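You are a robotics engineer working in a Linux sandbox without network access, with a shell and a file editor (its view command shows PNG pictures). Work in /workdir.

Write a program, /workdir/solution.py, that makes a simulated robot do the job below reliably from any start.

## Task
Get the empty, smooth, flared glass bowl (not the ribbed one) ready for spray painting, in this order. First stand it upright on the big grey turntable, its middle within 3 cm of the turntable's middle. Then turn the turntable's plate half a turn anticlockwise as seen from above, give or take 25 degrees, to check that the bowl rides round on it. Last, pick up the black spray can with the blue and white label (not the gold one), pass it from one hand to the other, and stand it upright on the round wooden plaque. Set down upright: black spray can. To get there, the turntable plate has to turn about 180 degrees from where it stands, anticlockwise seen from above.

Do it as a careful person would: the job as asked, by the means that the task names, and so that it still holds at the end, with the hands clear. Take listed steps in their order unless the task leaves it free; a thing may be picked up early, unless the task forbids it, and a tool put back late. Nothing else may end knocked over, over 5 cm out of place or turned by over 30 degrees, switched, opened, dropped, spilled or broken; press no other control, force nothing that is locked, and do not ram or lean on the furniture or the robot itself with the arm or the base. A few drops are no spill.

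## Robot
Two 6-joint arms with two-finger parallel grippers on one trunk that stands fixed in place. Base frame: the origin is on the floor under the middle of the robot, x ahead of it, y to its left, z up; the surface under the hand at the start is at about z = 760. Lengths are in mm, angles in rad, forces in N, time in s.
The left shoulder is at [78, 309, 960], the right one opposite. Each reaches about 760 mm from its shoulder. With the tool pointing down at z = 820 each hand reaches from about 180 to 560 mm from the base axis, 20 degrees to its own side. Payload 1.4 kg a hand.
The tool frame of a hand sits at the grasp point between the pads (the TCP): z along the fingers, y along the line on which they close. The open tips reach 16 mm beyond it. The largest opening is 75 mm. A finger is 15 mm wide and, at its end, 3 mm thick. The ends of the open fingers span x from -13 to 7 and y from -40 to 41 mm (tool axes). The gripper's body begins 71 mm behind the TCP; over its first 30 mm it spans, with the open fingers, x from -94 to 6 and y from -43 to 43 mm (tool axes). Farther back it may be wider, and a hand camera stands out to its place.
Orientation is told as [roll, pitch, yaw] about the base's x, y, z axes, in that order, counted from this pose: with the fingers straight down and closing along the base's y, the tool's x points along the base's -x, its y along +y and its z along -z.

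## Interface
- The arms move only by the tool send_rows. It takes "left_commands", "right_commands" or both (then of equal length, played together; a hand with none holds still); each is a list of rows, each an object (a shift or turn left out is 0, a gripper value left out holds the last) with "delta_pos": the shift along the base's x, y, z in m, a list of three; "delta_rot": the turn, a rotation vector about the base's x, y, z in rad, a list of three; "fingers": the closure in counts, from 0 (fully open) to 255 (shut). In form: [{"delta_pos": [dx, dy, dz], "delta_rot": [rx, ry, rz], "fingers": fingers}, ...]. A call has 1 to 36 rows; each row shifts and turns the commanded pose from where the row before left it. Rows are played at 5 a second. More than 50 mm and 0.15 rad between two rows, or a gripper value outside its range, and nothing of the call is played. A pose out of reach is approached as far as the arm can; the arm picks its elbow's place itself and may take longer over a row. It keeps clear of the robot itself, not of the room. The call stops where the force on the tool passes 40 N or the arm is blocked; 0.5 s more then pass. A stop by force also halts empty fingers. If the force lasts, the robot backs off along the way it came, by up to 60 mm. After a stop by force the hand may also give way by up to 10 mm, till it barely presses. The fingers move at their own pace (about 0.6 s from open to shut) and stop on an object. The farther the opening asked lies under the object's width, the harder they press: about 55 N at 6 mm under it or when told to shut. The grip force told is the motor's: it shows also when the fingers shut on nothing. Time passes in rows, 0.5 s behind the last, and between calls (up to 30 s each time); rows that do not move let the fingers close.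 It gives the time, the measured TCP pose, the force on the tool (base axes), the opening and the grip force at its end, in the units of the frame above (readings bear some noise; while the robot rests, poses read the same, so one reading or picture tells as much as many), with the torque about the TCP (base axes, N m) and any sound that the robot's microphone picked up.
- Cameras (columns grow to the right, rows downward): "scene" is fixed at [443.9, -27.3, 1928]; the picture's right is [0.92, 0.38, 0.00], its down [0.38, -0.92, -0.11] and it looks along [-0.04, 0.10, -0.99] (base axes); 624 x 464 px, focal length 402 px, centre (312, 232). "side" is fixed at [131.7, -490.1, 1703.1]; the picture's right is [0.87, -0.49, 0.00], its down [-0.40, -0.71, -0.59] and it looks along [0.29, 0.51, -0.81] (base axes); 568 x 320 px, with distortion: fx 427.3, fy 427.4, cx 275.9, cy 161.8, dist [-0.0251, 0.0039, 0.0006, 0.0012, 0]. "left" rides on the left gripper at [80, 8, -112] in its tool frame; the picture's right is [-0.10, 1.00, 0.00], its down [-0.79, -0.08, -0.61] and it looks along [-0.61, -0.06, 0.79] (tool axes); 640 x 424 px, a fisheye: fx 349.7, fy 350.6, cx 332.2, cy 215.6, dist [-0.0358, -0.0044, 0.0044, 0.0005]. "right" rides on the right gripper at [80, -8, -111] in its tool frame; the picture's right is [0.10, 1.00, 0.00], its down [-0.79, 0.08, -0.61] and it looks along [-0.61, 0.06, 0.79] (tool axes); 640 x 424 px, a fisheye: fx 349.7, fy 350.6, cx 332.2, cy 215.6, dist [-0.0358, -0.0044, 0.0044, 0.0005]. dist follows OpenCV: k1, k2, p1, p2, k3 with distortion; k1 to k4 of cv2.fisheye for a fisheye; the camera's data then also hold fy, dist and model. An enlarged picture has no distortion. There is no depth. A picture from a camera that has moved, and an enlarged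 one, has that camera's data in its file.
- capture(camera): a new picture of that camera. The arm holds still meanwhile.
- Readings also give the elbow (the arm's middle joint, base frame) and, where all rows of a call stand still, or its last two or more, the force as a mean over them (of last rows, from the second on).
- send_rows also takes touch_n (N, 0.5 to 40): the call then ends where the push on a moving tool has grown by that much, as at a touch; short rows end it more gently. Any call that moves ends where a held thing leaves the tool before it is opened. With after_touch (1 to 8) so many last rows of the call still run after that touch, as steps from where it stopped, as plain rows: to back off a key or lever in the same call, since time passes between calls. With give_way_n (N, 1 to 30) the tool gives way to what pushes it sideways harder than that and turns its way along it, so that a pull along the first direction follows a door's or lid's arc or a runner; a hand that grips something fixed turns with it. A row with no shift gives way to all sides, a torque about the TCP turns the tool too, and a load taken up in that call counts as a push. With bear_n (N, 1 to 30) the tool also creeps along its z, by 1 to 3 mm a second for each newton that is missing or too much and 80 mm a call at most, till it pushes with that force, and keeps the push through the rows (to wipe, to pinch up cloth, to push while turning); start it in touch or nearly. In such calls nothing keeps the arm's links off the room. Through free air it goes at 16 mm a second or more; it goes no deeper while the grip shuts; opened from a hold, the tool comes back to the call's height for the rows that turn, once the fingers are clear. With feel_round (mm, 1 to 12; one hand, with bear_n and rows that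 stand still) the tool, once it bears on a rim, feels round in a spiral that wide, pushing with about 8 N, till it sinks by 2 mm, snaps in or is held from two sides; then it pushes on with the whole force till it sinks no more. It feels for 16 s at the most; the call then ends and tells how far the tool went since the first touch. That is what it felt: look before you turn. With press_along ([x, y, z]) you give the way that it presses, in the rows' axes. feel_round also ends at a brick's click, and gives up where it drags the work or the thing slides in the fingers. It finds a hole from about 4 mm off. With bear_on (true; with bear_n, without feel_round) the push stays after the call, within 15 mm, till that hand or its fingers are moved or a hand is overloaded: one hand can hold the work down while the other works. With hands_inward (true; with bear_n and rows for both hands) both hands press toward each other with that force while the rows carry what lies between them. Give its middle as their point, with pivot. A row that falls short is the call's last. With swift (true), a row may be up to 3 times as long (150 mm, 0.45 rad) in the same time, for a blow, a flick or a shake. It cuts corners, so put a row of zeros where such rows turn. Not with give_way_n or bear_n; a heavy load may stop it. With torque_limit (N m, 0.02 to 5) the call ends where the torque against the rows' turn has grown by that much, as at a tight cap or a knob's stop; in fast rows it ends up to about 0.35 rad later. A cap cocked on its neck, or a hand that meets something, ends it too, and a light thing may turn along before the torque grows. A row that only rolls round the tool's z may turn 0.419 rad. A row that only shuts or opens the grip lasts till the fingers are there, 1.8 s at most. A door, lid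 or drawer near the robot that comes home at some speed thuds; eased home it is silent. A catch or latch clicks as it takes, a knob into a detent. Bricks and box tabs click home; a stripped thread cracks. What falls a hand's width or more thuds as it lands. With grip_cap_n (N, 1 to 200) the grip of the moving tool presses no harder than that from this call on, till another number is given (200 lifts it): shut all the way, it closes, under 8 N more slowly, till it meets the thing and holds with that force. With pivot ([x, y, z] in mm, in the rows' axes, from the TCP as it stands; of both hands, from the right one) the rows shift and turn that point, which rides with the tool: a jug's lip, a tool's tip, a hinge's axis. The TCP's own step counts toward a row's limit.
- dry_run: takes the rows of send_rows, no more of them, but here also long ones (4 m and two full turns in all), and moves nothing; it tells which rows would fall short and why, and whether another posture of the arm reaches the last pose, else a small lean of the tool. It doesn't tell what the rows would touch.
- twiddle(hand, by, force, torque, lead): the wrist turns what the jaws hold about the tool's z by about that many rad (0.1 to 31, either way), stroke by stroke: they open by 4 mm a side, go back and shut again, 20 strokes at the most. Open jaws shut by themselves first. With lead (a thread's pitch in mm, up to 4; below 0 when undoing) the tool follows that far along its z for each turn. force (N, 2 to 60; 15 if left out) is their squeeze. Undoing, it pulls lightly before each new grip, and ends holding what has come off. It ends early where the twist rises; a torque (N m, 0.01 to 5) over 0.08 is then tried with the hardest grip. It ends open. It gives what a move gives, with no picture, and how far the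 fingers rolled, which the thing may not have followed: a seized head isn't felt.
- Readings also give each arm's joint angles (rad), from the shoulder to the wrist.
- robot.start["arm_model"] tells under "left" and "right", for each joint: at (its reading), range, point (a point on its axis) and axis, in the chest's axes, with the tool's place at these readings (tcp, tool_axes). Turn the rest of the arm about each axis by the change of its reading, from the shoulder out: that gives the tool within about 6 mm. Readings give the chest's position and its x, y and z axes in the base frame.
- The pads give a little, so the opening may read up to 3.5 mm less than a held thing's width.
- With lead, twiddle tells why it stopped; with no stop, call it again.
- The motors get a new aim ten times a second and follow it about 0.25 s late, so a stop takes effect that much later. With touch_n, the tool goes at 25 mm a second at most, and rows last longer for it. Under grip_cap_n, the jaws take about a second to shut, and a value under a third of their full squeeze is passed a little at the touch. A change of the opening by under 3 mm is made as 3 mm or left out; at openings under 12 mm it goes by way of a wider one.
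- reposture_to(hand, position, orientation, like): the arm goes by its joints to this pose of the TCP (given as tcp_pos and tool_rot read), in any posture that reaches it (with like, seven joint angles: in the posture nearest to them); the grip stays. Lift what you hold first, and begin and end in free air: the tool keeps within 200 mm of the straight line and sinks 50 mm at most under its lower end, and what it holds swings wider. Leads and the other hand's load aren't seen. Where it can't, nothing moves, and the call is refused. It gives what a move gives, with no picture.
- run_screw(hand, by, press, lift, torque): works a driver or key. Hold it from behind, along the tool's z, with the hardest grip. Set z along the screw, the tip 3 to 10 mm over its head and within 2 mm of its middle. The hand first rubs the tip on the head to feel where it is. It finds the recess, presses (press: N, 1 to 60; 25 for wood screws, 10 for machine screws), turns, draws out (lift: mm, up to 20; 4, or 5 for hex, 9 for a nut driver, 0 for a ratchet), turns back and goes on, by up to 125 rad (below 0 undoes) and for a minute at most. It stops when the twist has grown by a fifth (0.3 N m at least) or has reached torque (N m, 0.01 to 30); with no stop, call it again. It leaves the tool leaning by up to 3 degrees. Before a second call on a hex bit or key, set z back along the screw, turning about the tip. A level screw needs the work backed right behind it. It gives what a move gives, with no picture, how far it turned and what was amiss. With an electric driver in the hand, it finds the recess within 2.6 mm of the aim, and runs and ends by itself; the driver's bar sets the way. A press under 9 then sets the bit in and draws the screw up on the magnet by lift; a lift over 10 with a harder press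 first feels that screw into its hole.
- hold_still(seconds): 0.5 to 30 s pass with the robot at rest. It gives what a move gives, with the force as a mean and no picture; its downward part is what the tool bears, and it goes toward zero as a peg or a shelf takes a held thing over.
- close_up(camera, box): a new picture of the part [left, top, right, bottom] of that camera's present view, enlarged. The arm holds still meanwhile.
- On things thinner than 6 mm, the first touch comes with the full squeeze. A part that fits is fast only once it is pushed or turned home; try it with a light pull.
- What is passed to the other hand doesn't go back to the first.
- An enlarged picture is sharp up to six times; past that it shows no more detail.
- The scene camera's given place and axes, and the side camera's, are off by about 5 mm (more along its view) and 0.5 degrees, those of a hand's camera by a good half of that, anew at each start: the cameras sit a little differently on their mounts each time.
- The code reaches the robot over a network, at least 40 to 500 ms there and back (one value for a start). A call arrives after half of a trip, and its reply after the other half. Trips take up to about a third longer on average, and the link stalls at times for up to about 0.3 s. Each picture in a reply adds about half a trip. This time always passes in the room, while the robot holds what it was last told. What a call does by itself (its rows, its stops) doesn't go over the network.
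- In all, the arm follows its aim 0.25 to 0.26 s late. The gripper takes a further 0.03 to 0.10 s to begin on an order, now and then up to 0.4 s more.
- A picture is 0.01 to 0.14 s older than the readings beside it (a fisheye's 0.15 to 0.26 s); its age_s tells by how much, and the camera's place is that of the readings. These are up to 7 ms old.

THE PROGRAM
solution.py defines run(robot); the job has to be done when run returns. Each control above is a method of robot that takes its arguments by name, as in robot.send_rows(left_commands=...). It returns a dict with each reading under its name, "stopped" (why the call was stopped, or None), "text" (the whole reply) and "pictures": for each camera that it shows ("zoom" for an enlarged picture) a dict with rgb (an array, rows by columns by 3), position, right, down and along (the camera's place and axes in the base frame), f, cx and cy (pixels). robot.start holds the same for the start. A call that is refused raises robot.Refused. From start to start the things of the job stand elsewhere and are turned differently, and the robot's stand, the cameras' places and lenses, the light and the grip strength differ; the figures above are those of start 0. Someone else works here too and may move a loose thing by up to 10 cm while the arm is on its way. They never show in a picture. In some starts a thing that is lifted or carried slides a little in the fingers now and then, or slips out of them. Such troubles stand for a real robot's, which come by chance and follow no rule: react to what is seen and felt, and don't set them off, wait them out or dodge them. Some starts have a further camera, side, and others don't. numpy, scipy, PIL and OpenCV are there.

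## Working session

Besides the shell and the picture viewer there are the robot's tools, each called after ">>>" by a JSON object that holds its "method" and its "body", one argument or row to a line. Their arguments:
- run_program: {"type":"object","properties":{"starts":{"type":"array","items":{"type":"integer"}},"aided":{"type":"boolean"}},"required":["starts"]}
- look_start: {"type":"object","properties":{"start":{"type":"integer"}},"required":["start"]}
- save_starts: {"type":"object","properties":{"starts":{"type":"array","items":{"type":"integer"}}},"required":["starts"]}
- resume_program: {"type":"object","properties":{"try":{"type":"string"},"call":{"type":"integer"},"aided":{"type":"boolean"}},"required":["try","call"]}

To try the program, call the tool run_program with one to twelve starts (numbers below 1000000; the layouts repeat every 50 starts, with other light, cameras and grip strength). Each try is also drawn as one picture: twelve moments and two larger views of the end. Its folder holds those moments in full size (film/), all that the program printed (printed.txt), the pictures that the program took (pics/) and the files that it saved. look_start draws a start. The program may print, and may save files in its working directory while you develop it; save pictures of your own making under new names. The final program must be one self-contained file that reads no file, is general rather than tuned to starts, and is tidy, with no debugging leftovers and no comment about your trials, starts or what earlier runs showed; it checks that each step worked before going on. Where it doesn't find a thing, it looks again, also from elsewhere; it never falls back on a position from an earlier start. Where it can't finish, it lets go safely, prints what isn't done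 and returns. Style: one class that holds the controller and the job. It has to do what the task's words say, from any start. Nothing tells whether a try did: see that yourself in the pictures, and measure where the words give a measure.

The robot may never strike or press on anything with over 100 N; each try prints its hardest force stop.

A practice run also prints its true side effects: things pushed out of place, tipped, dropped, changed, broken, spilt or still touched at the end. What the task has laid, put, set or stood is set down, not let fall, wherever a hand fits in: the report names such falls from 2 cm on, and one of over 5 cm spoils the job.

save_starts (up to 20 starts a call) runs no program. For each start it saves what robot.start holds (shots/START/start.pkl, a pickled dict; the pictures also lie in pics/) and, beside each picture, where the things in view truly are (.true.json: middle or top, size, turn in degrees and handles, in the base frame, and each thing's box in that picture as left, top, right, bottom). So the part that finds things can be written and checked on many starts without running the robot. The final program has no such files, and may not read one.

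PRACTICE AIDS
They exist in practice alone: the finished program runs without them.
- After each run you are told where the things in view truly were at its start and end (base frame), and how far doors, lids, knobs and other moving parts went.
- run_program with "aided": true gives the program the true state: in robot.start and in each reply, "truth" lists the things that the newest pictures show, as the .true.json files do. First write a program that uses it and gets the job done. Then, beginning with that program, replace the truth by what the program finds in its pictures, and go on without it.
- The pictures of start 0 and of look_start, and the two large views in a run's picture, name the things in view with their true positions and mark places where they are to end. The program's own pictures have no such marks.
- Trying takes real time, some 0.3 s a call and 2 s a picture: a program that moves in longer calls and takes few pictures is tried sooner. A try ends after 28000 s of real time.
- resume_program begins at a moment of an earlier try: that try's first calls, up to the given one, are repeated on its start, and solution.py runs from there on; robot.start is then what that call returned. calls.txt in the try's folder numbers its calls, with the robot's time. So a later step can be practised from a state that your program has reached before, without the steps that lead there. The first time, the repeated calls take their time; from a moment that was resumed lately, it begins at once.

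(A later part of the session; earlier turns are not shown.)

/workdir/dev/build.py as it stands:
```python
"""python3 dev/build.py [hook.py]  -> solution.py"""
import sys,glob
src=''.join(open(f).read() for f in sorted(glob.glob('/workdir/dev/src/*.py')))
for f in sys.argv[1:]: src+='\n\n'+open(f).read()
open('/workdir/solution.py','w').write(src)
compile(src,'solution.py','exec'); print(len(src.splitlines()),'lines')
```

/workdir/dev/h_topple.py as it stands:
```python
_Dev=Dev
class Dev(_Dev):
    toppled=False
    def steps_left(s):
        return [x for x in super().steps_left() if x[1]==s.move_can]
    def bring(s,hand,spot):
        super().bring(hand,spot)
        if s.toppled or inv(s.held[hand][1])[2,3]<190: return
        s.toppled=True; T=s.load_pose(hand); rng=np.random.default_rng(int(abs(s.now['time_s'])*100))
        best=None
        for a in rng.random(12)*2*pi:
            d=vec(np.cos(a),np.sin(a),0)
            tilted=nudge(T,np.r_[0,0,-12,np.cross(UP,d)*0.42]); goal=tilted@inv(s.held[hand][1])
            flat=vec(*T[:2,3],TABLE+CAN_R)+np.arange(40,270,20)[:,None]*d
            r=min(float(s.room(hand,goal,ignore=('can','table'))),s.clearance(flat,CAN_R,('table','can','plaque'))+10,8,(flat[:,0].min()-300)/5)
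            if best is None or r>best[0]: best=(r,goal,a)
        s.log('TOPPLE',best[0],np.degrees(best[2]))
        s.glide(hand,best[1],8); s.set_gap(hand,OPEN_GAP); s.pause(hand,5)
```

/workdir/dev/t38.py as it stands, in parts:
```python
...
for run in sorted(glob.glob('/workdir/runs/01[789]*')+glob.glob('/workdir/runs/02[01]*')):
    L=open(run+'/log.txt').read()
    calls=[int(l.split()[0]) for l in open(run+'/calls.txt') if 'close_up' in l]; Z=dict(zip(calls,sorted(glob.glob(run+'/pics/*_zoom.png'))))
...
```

```bash
cd /workdir/runs && ls -d 01[3-9]* 02[0-3]* | wc -l; grep -H "SAY" 01[3-9]*/log.txt 02[0-3]*/log.txt | grep -v "Done\.$" | sed 's/\/log.txt//' | cut -c1-150 | grep -v nowhere
```

```text
89
015_start11:#13 t27 SAY Setback: there is no clear way for the left arm.
015_start11:#124 t272 SAY Setback: the right arm did not get there: stopped in row 10 (right hand): the held thing left the tool; the commanded pose i
015_start13:#63 t123 SAY Setback: there is no clear way for the right arm.
015_start13:#107 t230 SAY Setback: there is no clear way for the right arm.
015_start13:#114 t240 SAY Setback: there is no clear way for the right arm.
015_start5:#151 t323 SAY Setback: the right hand cannot bring the can to the plaque.
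015_start5:#707 t2087 SAY Not done: the can is not passed over and stood on the plaque.
015_start9:#142 t293 SAY Setback: there is no clear way for the right arm.
015_start9:#179 t357 SAY Setback: there is no clear way for the right arm.
015_start9:#215 t421 SAY Setback: there is no clear way for the right arm.
015_start9:#251 t484 SAY Setback: there is no clear way for the right arm.
016_start35:#199 t367 SAY Setback: the right arm did not get there: right hand out of reach, approached as far as the arm can.
016_start35:#271 t487 SAY Setback: the right hand cannot bring the can to the plaque.
016_start38:#29 t68 SAY Setback: the bowl is not where it was seen.
017_start22:#55 t123 SAY Setback: the right arm did not get there: right hand out of reach, approached as far as the arm can.
017_start24:#140 t298 SAY Setback: the right arm did not get there: stopped in row 8 (right hand): the held thing left the tool; the commanded pose is
018_start33:#147 t312 SAY Setback: the can is not where it was seen.
018_start36:#179 t413 SAY Setback: the right arm is held back.
018_start36:#183 t420 SAY Setback: the right arm is held back.
018_start36:#187 t429 SAY Setback: the right arm is held back.
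018_start36:#202 t468 SAY Setback: nothing bears the can here.
018_start36:#214 t492 SAY Setback: nothing bears the can here.
018_start36:#372 t1036 SAY Not done: the can is not passed over and stood on the plaque.
019_start55:#41 t94 SAY Setback: the right arm was stopped: stopped in row 7 (right hand): the arm was blocked; the commanded pose is now the measured
020_start72:#41 t98 SAY Setback: the right arm was stopped: stopped in row 11 (right hand): the arm was blocked; the commanded pose is now the measure
021_start79:#30 t76 SAY Setback: the bowl is not where it was seen.
021_start80:#161 t329 SAY Setback: the right arm is held back.
021_start80:#163 t331 SAY Setback: the right arm is held back.
021_start85:#194 t363 SAY Setback: the left arm was stopped: stopped in row 15 (left hand): the held thing left the tool; the commanded pose is now th
021_start88:#171 t340 SAY Setback: the can is not where it was seen.
021_start88:#212 t419 SAY Setback: the fingers did not close well on the can.
021_start88:#233 t458 SAY Setback: the fingers did not close well on the can.
021_start88:#258 t501 SAY Setback: the fingers did not close well on the can.
021_start88:#279 t540 SAY Setback: the fingers did not close well on the can.
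021_start88:#283 t555 SAY Not done: the can is not passed over and stood on the plaque.
021_start89:#168 t320 SAY Setback: the fingers did not close well on the can.
023_start104:#173 t324 SAY Setback: the right arm was stopped: stopped in row 7 (right hand): the held thing left the tool; the commanded pose is now 
023_start104:#328 t855 SAY Not done: the can is not passed over and stood on the plaque.
023_start55:#39 t91 SAY Setback: the right arm was stopped: stopped in row 11 (right hand): the arm was blocked; the commanded pose is now the measure
023_start55:#42 t98 SAY Setback: the right arm was stopped: stopped in row 2 (right hand): the arm was blocked; the commanded pose is now the measured
```

```bash
cd /workdir/runs && awk '/TAKE right bowl/{f=1} f{print; n++} n>40{exit}' 023_start55/log.txt | cut -c1-200; echo; awk '/#3[3-9] |#4[0-9] /' 020_start72/log.txt | cut -c1-200
```

```text
#24 t62 TAKE right bowl [-78.4 -12.7  81. ]z[ 5.9  1.6 -7.9]
#25 t65   r 5r f65 at [ 130. -553. 1119.] moved [-0.5  0.   1.4] [-0.1  0.1  0.1] B0.0/0.0 F [ 1.  1. -3.] w 56.0  
#26 t72   r 30r  at [598. -77. 922.] miss [-1.3 -1.1  1.4] [ 0.1  0.2 -0.2] B0.0/0.6 F [-4. -2.  0.] w 56.0  
#28 t73 SIGHT right bowl sup 0.70 change [ 0.3 -3.7 -0.7] [-0.3  0.3 -0.4] err [  2.1  -2.6 -21.6] [-2.9  4.9  0.2] | vs true [-1.9  5.5  0. ] tilt 0.0/0 z760.0
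#29 t74   r 1r  at [600. -73. 921.] miss [ 0.8 -0.5 -0.7] [-0.1 -0.1 -0.2] B0.0/0.6 F [-6. -2.  0.] w 56.0  
#30 t77   r 9r  at [617. -68. 898.] miss [-0.  -0.6 -0.3] [-0.1 -0.  -0.1] B0.0/0.5 F [-6. -2.  1.] w 56.0  
#32 t78 SIGHT right bowl sup 0.77 change [-0.4  1.2  0.5] [-0.1  0.1  0.1] err [  1.5  -1.8 -21.8] [-3.   4.9  0.3] | vs true [-1.9  5.5  0. ] tilt 0.0/0 z760.0
#33 t81   r 11r  at [646. -60. 867.] miss [1.  0.9 3.4] [ 0.1 -0.4  0.2] B0.0/0.4 F [-6. -1. -0.] w 56.0  
#35 t82 SIGHT right bowl sup 0.81 change [-0.2  0.4  0.7] [0.1 0.2 0.1] err [  0.6  -1.4 -22. ] [-2.9  5.1  0.4] | vs true [-1.9  5.5  0. ] tilt 0.0/0 z760.0
#36 t84   r 1r  at [647. -62. 864.] miss [1.3 0.3 1.2] [ 0.1 -0.3  0.2] B0.0/0.1 F [-7. -3.  2.] w 56.0  
#37 t86   r 5r f255 at [646. -63. 862.] moved [-0.8 -1.5 -2.5] [-0.3  0.3 -0.3] B0.0/0.4 F [-1. -1.  2.] w 3.8  
#37 t86 LIFT right
#38 t88   r 7r  at [647. -63. 865.] miss [1.4 0.2 3.5] [ 0.3 -0.5 -0.2] B4.7/4.3 F [-5. -1. -3.] w 3.8  
#39 t91   r 11r  at [637. -67. 864.] miss [ -8.5  -3.5 -21.9] [-1.2  3.1 -0.2] B0.0/6.1 F [-0.  0.  0.] w 3.8 the right arm was stopped: stopped in row 11 (right hand): the arm was blocked; the comman
#39 t91 SAY Setback: the right arm was stopped: stopped in row 11 (right hand): the arm was blocked; the commanded pose is now the measured one.
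#39 t91 LIFT right
#40 t94   r 7r  at [646. -64. 876.] miss [ 8.8  3.1 12.1] [ 0.6 -2.6 -0. ] B4.7/2.9 F [ 3.  1. -3.] w 3.8  {'stops so far': 1}
#41 t96   r 8r  at [638. -67. 883.] miss [ 1.8 -0.3 -5.9] [ 0.2 -0.4 -0. ] B4.7/1.9 F [ 1.  2. -6.] w 3.6  {'stops so far': 1}
#42 t98   r 2r  at [624. -71. 871.] miss [-12.6  -4.1 -18.2] [-1.8  4.   0.2] B0.0/5.4 F [ 1. -1. -2.] w 3.8 the right arm was stopped: stopped in row 2 (right hand): the arm was blocked; the commande
#42 t98 SAY Setback: the right arm was stopped: stopped in row 2 (right hand): the arm was blocked; the commanded pose is now the measured one.
#42 t98 LIFT right
#43 t100   r 7r  at [635. -66. 883.] miss [10.9  4.5 12.5] [ 1.4 -3.3 -0.1] B4.7/1.6 F [ 1. -0. -4.] w 3.8  {'stops so far': 2}
#44 t102   r 8r  at [628. -71. 895.] miss [4.5 0.  2.1] [ 0.3 -0.9 -0.1] B4.7/1.3 F [-2. -1. -6.] w 3.6  {'stops so far': 2}
#46 t103 LOAD right bowl sup 0.76 change [ 7.9  3.6 -1.7] [ 2.1 -2.8 -0.2] | vs true [3.3 8.5 1.3] tilt 3.5/5 z774.0
#47 t106   r 8r  at [615. -73. 894.] miss [6.7 2.  4.5] [ 0.4 -1.1  0.2] B4.7/2.4 F [ 7.  2. -4.] w 3.6  {'stops so far': 2}
#48 t107   r 2r  at [609. -75. 890.] miss [0.7 0.3 0.5] [ 0.2 -0.6  0.1] B4.7/1.7 F [ 8.  2. -5.] w 3.6  {'stops so far': 2}
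#48 t107 BRING right [710. -20. 760.]z[ 0.  0. 10.]
#49 t109   r 9r  at [632. -31. 904.] miss [ 5.3  2.  14. ] [ 0.7 -2.2  0. ] B4.7/1.4 F [-12.  -5.  -4.] w 3.6  {'stops so far': 2}
#49 t109 SET_DOWN right 
#51 t110 LOAD right bowl sup 0.82 change [-4.1 -3.5  1.8] [-1.3  0.7 -0.1] | vs true [-1.1  8.3  2.8] tilt 2.2/1 z797.0
#52 t113   r 9r  at [633. -31. 881.] miss [2.4 0.  6.1] [ 0.4 -0.5 -0.4] B4.7/2.0 F [-3. -1. -3.] w 3.6  {'stops so far': 2}
#53 t114   r 1r  at [633. -28. 879.] miss [2.1 2.3 3.4] [ 0.5 -0.8  0. ] B4.7/1.6 F [ 2.  0. -1.] w 3.6  {'stops so far': 2}
#54 t115   r 1r  at [631. -32. 874.] miss [ 0.6 -1.3 -1.1] [-0.1 -0.1  0.1] B4.7/1.4 F [-3.  0. -2.] w 3.8  {'stops so far': 2}
#55 t118   r 9r  at [632. -32. 867.] miss [1.1 0.3 3.7] [-0.2 -0.4 -0.1] B4.7/2.1 F [ 0. -0. -2.] w 3.8  {'stops so far': 2}
#55 t118 LET_GO right
#55 t118 RELAX right
#56 t120   r 5r  at [632. -32. 865.] moved [-0.6 -0.1 -2.2] [ 0.  -0.   0.1] B0.0/-0.4 F [-7. -2. -2.] w 3.8  {'stops so far': 2}
#56 t120 RELAX right
#57 t121   r 5r  at [632. -32. 865.] moved [ 0.3 -0.2 -0.2] [-0.   0.  -0.1] B0.0/-0.0 F [-4. -1. -0.] w 3.6  {'stops so far': 2}
#58 t123   r 5r f65 at [639. -28. 872.] moved [7.  3.6 7.9] [ 1.  -2.3  0.1] B0.0/-2.5 F [-1. -0. -1.] w 55.6  {'stops so far': 2}
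#59 t125   r 5r  at [639. -28. 873.] miss [0.1 0.  0.2] [ 0.1  0.  -0. ] B0.0/-2.5 F [-1. -1. -1.] w 55.6  {'stops so far': 2}

#34 t83 SIGHT right bowl sup 0.77 change [-0.7  1.6  0.7] [ 0.  -0.   0.1] err [ -9.1   1.7 -18.5] [-3.5  3.9  0.2] | vs true [-13.5  10.5   0. ] tilt 0.0/0 z760.0
#35 t85   r 1r  at [531.  52. 896.] miss [1.1 0.1 0.5] [-0.1  0.1 -0.2] B0.0/0.8 F [-10.  -6.   0.] w 56.1  
#36 t88   r 11r  at [554.  66. 860.] miss [-1.4 -0.4  0.4] [ 0.3 -0.2  0.1] B0.0/-0.2 F [-5. -2.  1.] w 56.1  
#38 t89 SIGHT right bowl sup 0.83 change [ 0.3 -0.1  0.6] [-0.   0.3  0.2] err [ -9.5   1.5 -18.6] [-3.5  4.2  0.4] | vs true [-13.5  10.5   0. ] tilt 0.0/0 z760.0
#39 t92   r 5r f255 at [553.  66. 860.] moved [-0.3  0.  -0.7] [-0.2  0.1  0. ] B0.0/0.1 F [-6. -4.  1.] w 3.9  
#39 t92 LIFT right
#40 t94   r 7r  at [556.  68. 864.] miss [2.7 1.6 4.3] [ 0.3 -0.6  0.1] B4.7/4.4 F [ 2.  2. -2.] w 3.9  
#41 t98   r 11r  at [545.  60. 862.] miss [ -7.8  -6.1 -22.5] [-2.   2.5 -0.1] B0.0/5.8 F [-1.  0. -0.] w 3.9 the right arm was stopped: stopped in row 11 (right hand): the arm was blocked; the comman
#41 t98 SAY Setback: the right arm was stopped: stopped in row 11 (right hand): the arm was blocked; the commanded pose is now the measured one.
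#41 t98 LIFT right
#42 t100   r 7r  at [548.  62. 866.] miss [3.2 2.  4.5] [ 0.6 -1.  -0.1] B4.7/3.6 F [-0. -0. -4.] w 3.9  {'stops so far': 1}
#43 t104   r 11r  at [548.  61. 885.] miss [ 3.5  1.2 -2.1] [ 0.2 -0.5  0.2] B4.7/3.0 F [ 2.  2. -3.] w 3.9  {'stops so far': 1}
#45 t105 LOAD right bowl sup 0.79 change [ 3.   2.2 -0.1] [ 1.4 -1.1 -0. ] | vs true [-9.9 12.1  2.5] tilt 1.0/2 z777.0
#46 t107   r 4r  at [540.  56. 878.] miss [ 0.2 -0.3 -7.3] [-0.2  0.5 -0.1] B4.7/3.1 F [-1. -1. -5.] w 3.9  {'stops so far': 1}
#48 t110   r 3r  at [540.  55. 886.] miss [ 0.5 -0.8  0.1] [ 0.1 -0.  -0. ] B4.7/3.0 F [-3.  0. -5.] w 3.9  {'stops so far': 1}
#48 t110 BRING right [610. 100. 760.]z[ 0.  0. 10.]
#49 t111   r 1r  at [548.  64. 896.] miss [ 4.  -0.8  9.9] [ 0.8 -1.3 -0.1] B4.7/2.3 F [-8. -6. -4.] w 3.9  {'stops so far': 1}
#49 t111 SET_DOWN right 
```

```bash
cd /workdir/dev && python3 - <<'E'
s=open('h_topple.py').read()
s=s.replace('''    def steps_left(s):
        return [x for x in super().steps_left() if x[1]==s.move_can]
''','')
open('h_topple2.py','w').write(s)
E
python3 build.py hook.py h_topple2.py; awk 'length>120{print FILENAME": "FNR}' src/*.py
```

```text
1618 lines
```

>>> {"method": "run_program", "body": {
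  "starts": [103,107,111,113,114,115],
  "aided": true
}}

```text
start 103: the program ran to its end; ended at 461 s after 267 calls; force stops 0; side effects: none; picture: runs/026_start103/film.png
truly, at the start (base frame, mm): flared bowl middle [577.0, 38.0, 807.0], turned -113.0 degrees; turntable top [578.0, -242.0, 786.0], turned -90.0 degrees; turntable plate middle [578.0, -242.0, 782.0], turned to 0.0 degrees (shut 0.0, open 360.0); black spray paint can middle [367.0, 41.0, 873.0], turned -95.0 degrees; round wooden plaque middle [295.0, -181.0, 766.0], turned -33.0 degrees; black can trigger middle [370.0, 72.0, 960.0], turned to -0.0 degrees (shut 0.0, open 17.0); ribbed bowl middle [588.0, 302.0, 804.0], turned -90.0 degrees; bag of wooden balls middle [596.0, 322.0, 776.0], its own corners [[530.0, 280.0, 774.0], [593.0, 245.0, 770.0], [657.0, 353.0, 802.0], [593.0, 389.0, 805.0]], 86% lying open
truly, at the end (base frame, mm): flared bowl middle [578.0, -239.0, 833.0], turned 40.0 degrees; turntable top [578.0, -242.0, 786.0], turned 81.0 degrees; turntable plate middle [578.0, -242.0, 782.0], turned to 170.5 degrees (shut 0.0, open 360.0); black spray paint can middle [291.0, -175.0, 885.0], turned -89.0 degrees; round wooden plaque middle [294.0, -180.0, 766.0], turned -32.0 degrees; black can trigger middle [290.0, -145.0, 972.0], turned to -0.0 degrees (shut 0.0, open 17.0)
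truly, parts that move: turntable plate turns from 0 (shut) to 360 (open) degrees: 0 at the start, 0 to 170.5 on the way, 170.5 at the end; black can trigger turns from 0 (shut) to 17 (open) degrees: -0 at the start, -0 to -0 on the way, -0 at the end; outlet switch turns from -14 (shut) to 14 (open) degrees: 14 at the start, 14 to 14 on the way, 14 at the end; wire stand turns from 0 (shut) to 60 (open) degrees: -0 at the start, -0 to -0 on the way, -0 at the end; glue gun trigger turns from 0 (shut) to 18 (open) degrees: -0 at the start, -0 to -0 on the way, -0 at the end; loaded glue stick slides from 0 (shut) to 100 (open) mm: 30 at the start, 30 to 30 on the way, 30 at the end
Setback: the can has slipped out of the left hand.
Done.

start 107: the program ran to its end; ended at 552 s after 296 calls; force stops 0; side effects: none; picture: runs/026_start107/film.png
truly, at the start (base frame, mm): flared bowl middle [526.0, 142.0, 807.0], turned 172.0 degrees; turntable top [528.0, -142.0, 786.0], turned -90.0 degrees; turntable plate middle [528.0, -142.0, 782.0], turned to 0.0 degrees (shut 0.0, open 360.0); black spray paint can middle [212.0, 146.0, 873.0], turned -15.0 degrees; round wooden plaque middle [298.0, -115.0, 766.0], turned -36.0 degrees; black can trigger middle [182.0, 154.0, 960.0], turned to -0.0 degrees (shut 0.0, open 17.0); ribbed bowl middle [538.0, 402.0, 804.0], turned -90.0 degrees; bag of wooden balls middle [546.0, 422.0, 776.0], its own corners [[480.0, 380.0, 774.0], [543.0, 345.0, 770.0], [607.0, 453.0, 802.0], [543.0, 489.0, 805.0]], 86% lying open; sanding block middle [445.0, -485.0, 775.0], turned -15.0 degrees; outlet switch middle [572.0, -410.0, 798.0], turned to 14.0 degrees (shut -14.0, open 14.0)
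truly, at the end (base frame, mm): flared bowl middle [528.0, -140.0, 833.0], turned -6.0 degrees; turntable top [528.0, -142.0, 786.0], turned 91.0 degrees; turntable plate middle [528.0, -142.0, 782.0], turned to 181.4 degrees (shut 0.0, open 360.0); black spray paint can middle [303.0, -120.0, 885.0], turned -114.0 degrees; round wooden plaque middle [298.0, -115.0, 766.0], turned -36.0 degrees
truly, parts that move: turntable plate turns from 0 (shut) to 360 (open) degrees: 0 at the start, -1.8 to 181.5 on the way, 181.4 at the end; black can trigger turns from 0 (shut) to 17 (open) degrees: -0 at the start, -0 to -0 on the way, -0 at the end; outlet switch turns from -14 (shut) to 14 (open) degrees: 14 at the start, 14 to 14 on the way, 14 at the end; wire stand turns from 0 (shut) to 60 (open) degrees: -0 at the start, -0 to -0 on the way, -0 at the end; glue gun trigger turns from 0 (shut) to 18 (open) degrees: -0 at the start, -0 to -0 on the way, -0 at the end; loaded glue stick slides from 0 (shut) to 100 (open) mm: 30 at the start, 30 to 30 on the way, 30 at the end; desk fan speed dial turns from 0 (shut) to 120 (open) degrees: 0 at the start, 0 to 0 on the way, 0 at the end
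Setback: the can has slipped out of the left hand.
Done.

start 111: the program ran to its end; ended at 543 s after 298 calls; force stops 0; side effects: none; picture: runs/026_start111/film.png
truly, at the start (base frame, mm): flared bowl middle [565.0, 131.0, 807.0], turned -175.0 degrees; turntable top [528.0, -142.0, 786.0], turned -90.0 degrees; turntable plate middle [528.0, -142.0, 782.0], turned to 0.0 degrees (shut 0.0, open 360.0); black spray paint can middle [371.0, 167.0, 874.0], turned -114.0 degrees; round wooden plaque middle [223.0, -149.0, 766.0], turned 30.0 degrees; black can trigger middle [383.0, 195.0, 960.0], turned to -0.0 degrees (shut 0.0, open 17.0); ribbed bowl middle [538.0, 402.0, 804.0], turned -90.0 degrees; bag of wooden balls middle [546.0, 422.0, 776.0], its own corners [[480.0, 380.0, 774.0], [543.0, 345.0, 770.0], [607.0, 453.0, 802.0], [543.0, 489.0, 805.0]], 86% lying open; sanding block middle [445.0, -485.0, 775.0], turned -15.0 degrees; outlet switch middle [572.0, -410.0, 798.0], turned to 14.0 degrees (shut -14.0, open 14.0)
truly, at the end (base frame, mm): flared bowl middle [531.0, -136.0, 833.0], turned 0.0 degrees; turntable top [529.0, -142.0, 786.0], turned 91.0 degrees; turntable plate middle [529.0, -142.0, 782.0], turned to 180.6 degrees (shut 0.0, open 360.0); black spray paint can middle [213.0, -155.0, 885.0], turned 62.0 degrees; round wooden plaque middle [222.0, -151.0, 766.0], turned 30.0 degrees; black can trigger middle [199.0, -182.0, 972.0], turned to -0.0 degrees (shut 0.0, open 17.0)
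truly, parts that move: turntable plate turns from 0 (shut) to 360 (open) degrees: 0 at the start, -1.2 to 180.8 on the way, 180.6 at the end; black can trigger turns from 0 (shut) to 17 (open) degrees: -0 at the start, -0 to -0 on the way, -0 at the end; outlet switch turns from -14 (shut) to 14 (open) degrees: 14 at the start, 14 to 14 on the way, 14 at the end; wire stand turns from 0 (shut) to 60 (open) degrees: -0 at the start, -0 to -0 on the way, -0 at the end; loaded glue stick slides from 0 (shut) to 100 (open) mm: 30 at the start, 30 to 30 on the way, 30 at the end; glue gun trigger turns from 0 (shut) to 18 (open) degrees: -0 at the start, -0 to -0 on the way, -0 at the end; desk fan speed dial turns from 0 (shut) to 120 (open) degrees: 0 at the start, 0 to 0 on the way, 0 at the end; desk fan vanes turns from 0 (shut) to 180 (open) degrees: 0 at the start, 0 to 0 on the way, 0 at the end
Setback: the can has slipped out of the right hand.
Done.

start 113: the program ran to its end; ended at 956 s after 310 calls; force stops 0; side effects: black paint on the floor; black paint was dropped, not set down; black spray paint can was let fall 70 cm into its place; picture: runs/026_start113/film.png
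truly, at the start (base frame, mm): flared bowl middle [723.0, 8.0, 807.0], turned -136.0 degrees; turntable top [556.0, -191.0, 786.0], turned -135.0 degrees; turntable plate middle [556.0, -191.0, 782.0], turned to 0.0 degrees (shut 0.0, open 360.0); black spray paint can middle [646.0, 177.0, 873.0], turned -20.0 degrees; round wooden plaque middle [472.0, 188.0, 766.0], turned -130.0 degrees; sanding block middle [255.0, -375.0, 775.0], turned -60.0 degrees; outlet switch middle [397.0, -412.0, 798.0], turned to 14.0 degrees (shut -14.0, open 14.0); black can trigger middle [617.0, 188.0, 960.0], turned to -0.0 degrees (shut 0.0, open 17.0); art brush middle [233.0, -445.0, 764.0], turned -47.0 degrees; glue gun plug middle [453.0, -467.0, 801.0], turned -135.0 degrees; art brush middle [209.0, -470.0, 764.0], turned -43.0 degrees
truly, at the end (base frame, mm): flared bowl middle [568.0, -189.0, 833.0], turned 34.0 degrees; turntable top [556.0, -191.0, 786.0], turned 37.0 degrees; turntable plate middle [556.0, -191.0, 782.0], turned to 172.5 degrees (shut 0.0, open 360.0); black spray paint can middle [411.0, 483.0, 114.0], turned -94.0 degrees; round wooden plaque middle [474.0, 185.0, 766.0], turned -128.0 degrees; brush pot middle [226.0, -594.0, 809.0], turned -135.0 degrees; art brush middle [209.0, -470.0, 764.0], turned -43.0 degrees; art brush middle [233.0, -445.0, 764.0], turned -47.0 degrees; desk fan vanes middle [466.0, -685.0, 1025.0], turned to 0.0 degrees (shut 0.0, open 180.0); sanding block middle [255.0, -375.0, 775.0], turned -60.0 degrees; lid middle [148.0, -926.0, 979.0], turned -125.0 degrees; outlet switch middle [397.0, -412.0, 798.0], turned to 14.0 degrees (shut -14.0, open 14.0); wood stain tin middle [148.0, -926.0, 918.0], turned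 -125.0 degrees; glue gun plug middle [453.0, -467.0, 801.0], turned -135.0 degrees; desk fan middle [459.0, -726.0, 959.0], turned 170.0 degrees
truly, parts that move: turntable plate turns from 0 (shut) to 360 (open) degrees: 0 at the start, 0 to 172.5 on the way, 172.5 at the end; outlet switch turns from -14 (shut) to 14 (open) degrees: 14 at the start, 14 to 14 on the way, 14 at the end; black can trigger turns from 0 (shut) to 17 (open) degrees: -0 at the start, -0 to -0 on the way, -0 at the end; desk fan vanes turns from 0 (shut) to 180 (open) degrees: 0 at the start, 0 to 0 on the way, 0 at the end; loaded glue stick slides from 0 (shut) to 100 (open) mm: 30 at the start, 30 to 30 on the way, 30 at the end; glue gun trigger turns from 0 (shut) to 18 (open) degrees: -0 at the start, -0 to -0 on the way, -0 at the end; wire stand turns from 0 (shut) to 60 (open) degrees: -0 at the start, -0 to -0 on the way, -0 at the end; desk fan speed dial turns from 0 (shut) to 120 (open) degrees: 0 at the start, 0 to 0 on the way, 0 at the end
Setback: the can has slipped out of the left hand.
Setback: the left arm is held back.
Setback: the can is nowhere to be seen.
Setback: the can is nowhere to be seen.
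Setback: the can is nowhere to be seen.
Setback: the can is nowhere to be seen.
Not done: the can is not passed over and stood on the plaque.

start 114: the program ran to its end; ended at 522 s after 296 calls; force stops 0; side effects: none; picture: runs/026_start114/film.png
truly, at the start (base frame, mm): flared bowl middle [592.0, 71.0, 807.0], turned 15.0 degrees; turntable top [578.0, -192.0, 786.0], turned -90.0 degrees; turntable plate middle [578.0, -192.0, 782.0], turned to 0.0 degrees (shut 0.0, open 360.0); black spray paint can middle [291.0, 116.0, 873.0], turned 26.0 degrees; round wooden plaque middle [266.0, -158.0, 766.0], turned -8.0 degrees; black can trigger middle [263.0, 102.0, 960.0], turned to -0.0 degrees (shut 0.0, open 17.0); ribbed bowl middle [588.0, 352.0, 804.0], turned -90.0 degrees; bag of wooden balls middle [596.0, 372.0, 776.0], its own corners [[530.0, 330.0, 774.0], [593.0, 295.0, 770.0], [657.0, 403.0, 802.0], [593.0, 439.0, 805.0]], 86% lying open
truly, at the end (base frame, mm): flared bowl middle [578.0, -190.0, 833.0], turned -166.0 degrees; turntable top [578.0, -192.0, 786.0], turned 91.0 degrees; turntable plate middle [578.0, -192.0, 782.0], turned to 180.8 degrees (shut 0.0, open 360.0); black spray paint can middle [273.0, -170.0, 885.0], turned -121.0 degrees; round wooden plaque middle [266.0, -180.0, 766.0], turned -11.0 degrees
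truly, parts that move: turntable plate turns from 0 (shut) to 360 (open) degrees: 0 at the start, -2.6 to 180.8 on the way, 180.8 at the end; black can trigger turns from 0 (shut) to 17 (open) degrees: -0 at the start, -0 to -0 on the way, -0 at the end; wire stand turns from 0 (shut) to 60 (open) degrees: -0 at the start, -0 to -0 on the way, -0 at the end; loaded glue stick slides from 0 (shut) to 100 (open) mm: 30 at the start, 30 to 30 on the way, 30 at the end; outlet switch turns from -14 (shut) to 14 (open) degrees: 14 at the start, 14 to 14 on the way, 14 at the end; glue gun trigger turns from 0 (shut) to 18 (open) degrees: -0 at the start, -0 to -0 on the way, -0 at the end
Setback: the can has slipped out of the right hand.
Done.

start 115: the program ran to its end; ended at 694 s after 337 calls; force stops 0; side effects: none; picture: runs/026_start115/film.png
truly, at the start (base frame, mm): flared bowl middle [537.0, -8.0, 807.0], turned -19.0 degrees; turntable top [578.0, -242.0, 786.0], turned -90.0 degrees; turntable plate middle [578.0, -242.0, 782.0], turned to 0.0 degrees (shut 0.0, open 360.0); black spray paint can middle [386.0, 260.0, 873.0], turned 19.0 degrees; round wooden plaque middle [327.0, -120.0, 766.0], turned 111.0 degrees; black can trigger middle [357.0, 250.0, 960.0], turned to -0.0 degrees (shut 0.0, open 17.0); ribbed bowl middle [588.0, 302.0, 804.0], turned -90.0 degrees; bag of wooden balls middle [596.0, 322.0, 776.0], its own corners [[530.0, 280.0, 774.0], [593.0, 245.0, 770.0], [657.0, 353.0, 802.0], [593.0, 389.0, 805.0]], 86% lying open
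truly, at the end (base frame, mm): flared bowl middle [586.0, -236.0, 833.0], turned 163.0 degrees; turntable top [578.0, -242.0, 786.0], turned 92.0 degrees; turntable plate middle [578.0, -242.0, 782.0], turned to 182.1 degrees (shut 0.0, open 360.0); black spray paint can middle [313.0, -122.0, 885.0], turned -92.0 degrees; round wooden plaque middle [306.0, -130.0, 766.0], turned 108.0 degrees
truly, parts that move: turntable plate turns from 0 (shut) to 360 (open) degrees: 0 at the start, -0.2 to 183.2 on the way, 182.1 at the end; black can trigger turns from 0 (shut) to 17 (open) degrees: -0 at the start, -0 to -0 on the way, -0 at the end; wire stand turns from 0 (shut) to 60 (open) degrees: -0 at the start, -0 to -0 on the way, -0 at the end; glue gun trigger turns from 0 (shut) to 18 (open) degrees: -0 at the start, -0 to -0 on the way, -0 at the end; loaded glue stick slides from 0 (shut) to 100 (open) mm: 30 at the start, 30 to 30 on the way, 30 at the end; outlet switch turns from -14 (shut) to 14 (open) degrees: 14 at the start, 14 to 14 on the way, 14 at the end
Setback: the left arm was stopped: stopped in row 9 (left hand): the held thing left the tool; the commanded pose is now the measured one.
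Setback: the can has slipped out of the left hand.
Setback: the can has slipped out of the left hand.
Done.
```

```bash
cd /workdir/runs && awk '/MOVE_CAN/{f=1} f{print}' 026_start115/log.txt | grep -v 'INSPECT can sup 0.[0-3]' | grep -v 'INSPECT \(pla\|bowl\)' | grep -B3 -A2 'SAY\|TOPPLE' | cut -c1-190; echo; grep -B4 -A8 TOPPLE 026_start113/log.txt | cut -c1-190
```

```text
#141 t317 LIFT left
#142 t319   l 5r  at [386. 262. 973.] miss [ 0.6 -0.2  0.6] [ 0.1 -0.2 -0. ] B5.5/5.4 F [-1.  1. -4.] w 37.8  
#143 t321   l 10r  at [ 395.  261. 1008.] miss [ 9.9 -0.8  5.4] [-0.3 -2.8  0.1] B0.0/-0.9 F [-0. -0. -3.] w 0.0 the left arm was stopped: stopped in row 9 (left hand): the held thing left t
#143 t321 SAY Setback: the left arm was stopped: stopped in row 9 (left hand): the held thing left the tool; the commanded pose is now the measured one.
#144 t324   l 5r f0 at [ 395.  261. 1008.] moved [ 0.   0.  -0.2] [0. 0. 0.] B0.0/-0.1 F [-0.  1.  0.] w 74.9  
#145 t326   l 5r  at [ 395.  261. 1008.] miss [0. 0. 0.] [0. 0. 0.] B0.0/-0.1 F [ 0. -1.  0.] w 74.9  
--
#171 t375   l 14r  at [ 351.  141. 1000.] miss [-1.1  0.5 -1.5] [-0.1  0.2 -0.1] B5.5/5.4 F [-3.  2. -6.] w 37.4  
#173 t376 LOAD left can sup 0.90 change [ 0.4 -0.2 -0.1] [-0.  -0.1  0.2] | vs true [10.   2.4  1.3] tilt 0.2/1 z786.0 dyaw 1
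#174 t380   l 14r  at [ 337.   83. 1003.] miss [-0.6  0.  -0.1] [0.2 0.1 0.2] B5.5/5.8 F [-3.  4. -7.] w 37.4  
#174 t380 TOPPLE -0.9854395565118125 259.1595220525033
#175 t385   l 20r  at [320.  -4. 977.] miss [0.1 0.2 0.5] [-0.1  0.2 -0.1] B5.5/6.4 F [-3.  6. -7.] w 37.4  
#176 t387   l 5r f0 at [323.  -1. 978.] moved [2.8 2.2 1.6] [ 1.1 -1.4  0.3] B5.5/2.1 F [-1.  2. -4.] w 74.5 the can has slipped out of the left hand 
#176 t387 SAY Setback: the can has slipped out of the left hand.
#177 t389   l 5r  at [323.  -2. 979.] miss [ 0.  -0.1  0.3] [-0.1 -0.2 -0.1] B0.0/2.4 F [-1.  2. -3.] w 74.5  
#178 t392   l 12r  at [ 303.    1. 1036.] miss [-1.3  0.6  1.5] [ 0.1  0.1 -0.1] B0.0/1.3 F [-2.  5. -3.] w 74.5  
--
#251 t537 LIFT left
#252 t539   l 5r  at [474. -18. 978.] miss [ 1.8 -1.7  1.8] [-0.4 -0.6  0.1] B5.5/4.9 F [ 7. -2. -0.] w 37.4  
#253 t542   l 10r  at [ 478.  -19. 1015.] miss [ 5.4 -3.   8. ] [-1.1 -1.5 -0.3] B5.5/3.5 F [ 0.  0. -2.] w 38.1 the can has slipped out of the left hand 
#253 t542 SAY Setback: the can has slipped out of the left hand.
#254 t544   l 5r f0 at [ 480.  -23. 1024.] moved [ 2.7 -4.   9.7] [-1.6 -1.6 -0.6] B0.0/0.9 F [-1.  0. -2.] w 74.2  
#255 t546   l 5r  at [ 480.  -23. 1024.] miss [0.  0.  0.2] [0. 0. 0.] B0.0/0.9 F [-2.  0. -2.] w 74.2  
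--
#334 t689 INSPECT can sup 0.68 at [ 322.9 -114.5  772. ] | vs true [9.9 7.5 0.5] tilt 0.0/0 z772.0 dyaw 3
#337 t689 TURN 180.5 true 182.1 left 0
#337 t689 TURN 180.5 true 182.1 left 0
#337 t689 SAY Done.

#138 t305 LOAD left can sup 0.78 change [ 2.5 -3.3 -0.3] [-0.9 -0.6 -0. ] | vs true [0.1 3.3 2.3] tilt 0.7/1 z788.0 dyaw 4
#139 t309   l 12r  at [ 527.  185. 1019.] miss [-0.5  0.5 -2. ] [-0.   0.2  0.1] B5.5/5.2 F [ 9.  0. -1.] w 37.4  
#141 t310 LOAD left can sup 0.81 change [-2.9  3.   0.4] [ 0.8  0.8 -0. ] | vs true [-0.9  3.8  1.4] tilt 2.2/1 z795.0 dyaw 5
#142 t314   l 12r  at [ 468.  189. 1023.] miss [-1.8  0.5 -2.2] [ 0.3  0.1 -0.2] B5.5/6.3 F [-1. -1. -7.] w 37.4  
#142 t314 TOPPLE 8 100.81594740975156
#143 t319   l 20r  at [454. 280. 994.] miss [-1.6  0.4 -0.3] [ 0.4 -0.  -0.3] B5.5/6.2 F [-4. -5. -5.] w 37.4  
#144 t321   l 5r f0 at [ 458.  276. 1010.] moved [ 4.8 -4.6 16.1] [-4.1 -1.4  1.5] B5.5/1.2 F [-1. -1. -1.] w 74.5 the can has slipped out of the left hand {'heard': 'thud'}
#144 t321 SAY Setback: the can has slipped out of the left hand.
#145 t323   l 5r  at [ 458.  276. 1010.] miss [0.  0.  0.1] [ 0.  -0.   0.1] B0.0/1.6 F [-2. -2. -1.] w 74.5  
#146 t326   l 12r  at [494. 362. 995.] miss [ 49.4  27.9 -24.2] [ 7.  -9.3  3.8] B0.0/-0.7 F [-3. -5. -0.] w 74.5  
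#146 t326 SAY Setback: the left arm is held back.
#147 t334   l 30r  at [ 146.  541. 1111.] miss [-0.3  0.3  0.9] [ 0.1  0.2 -0.2] B0.0/0.6 F [ 2.  0. -0.] w 74.5  
#147 t334 SURVEY
```

View /workdir/runs/026_start115/film.png

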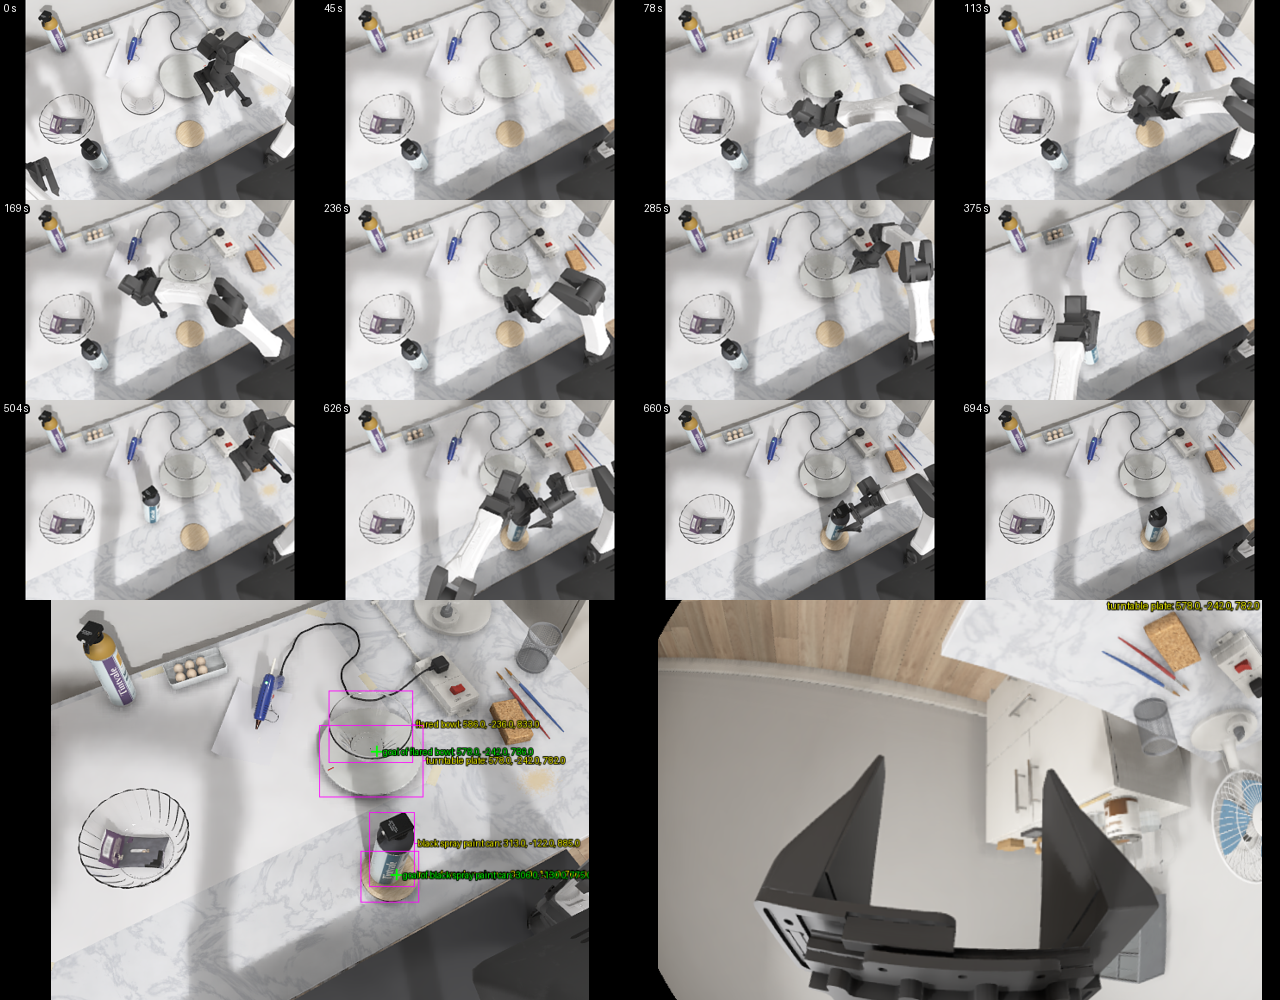

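```bash
cd /workdir/dev && cp -r src src_026 && python3 build.py hook.py
```

```text
1600 lines
```

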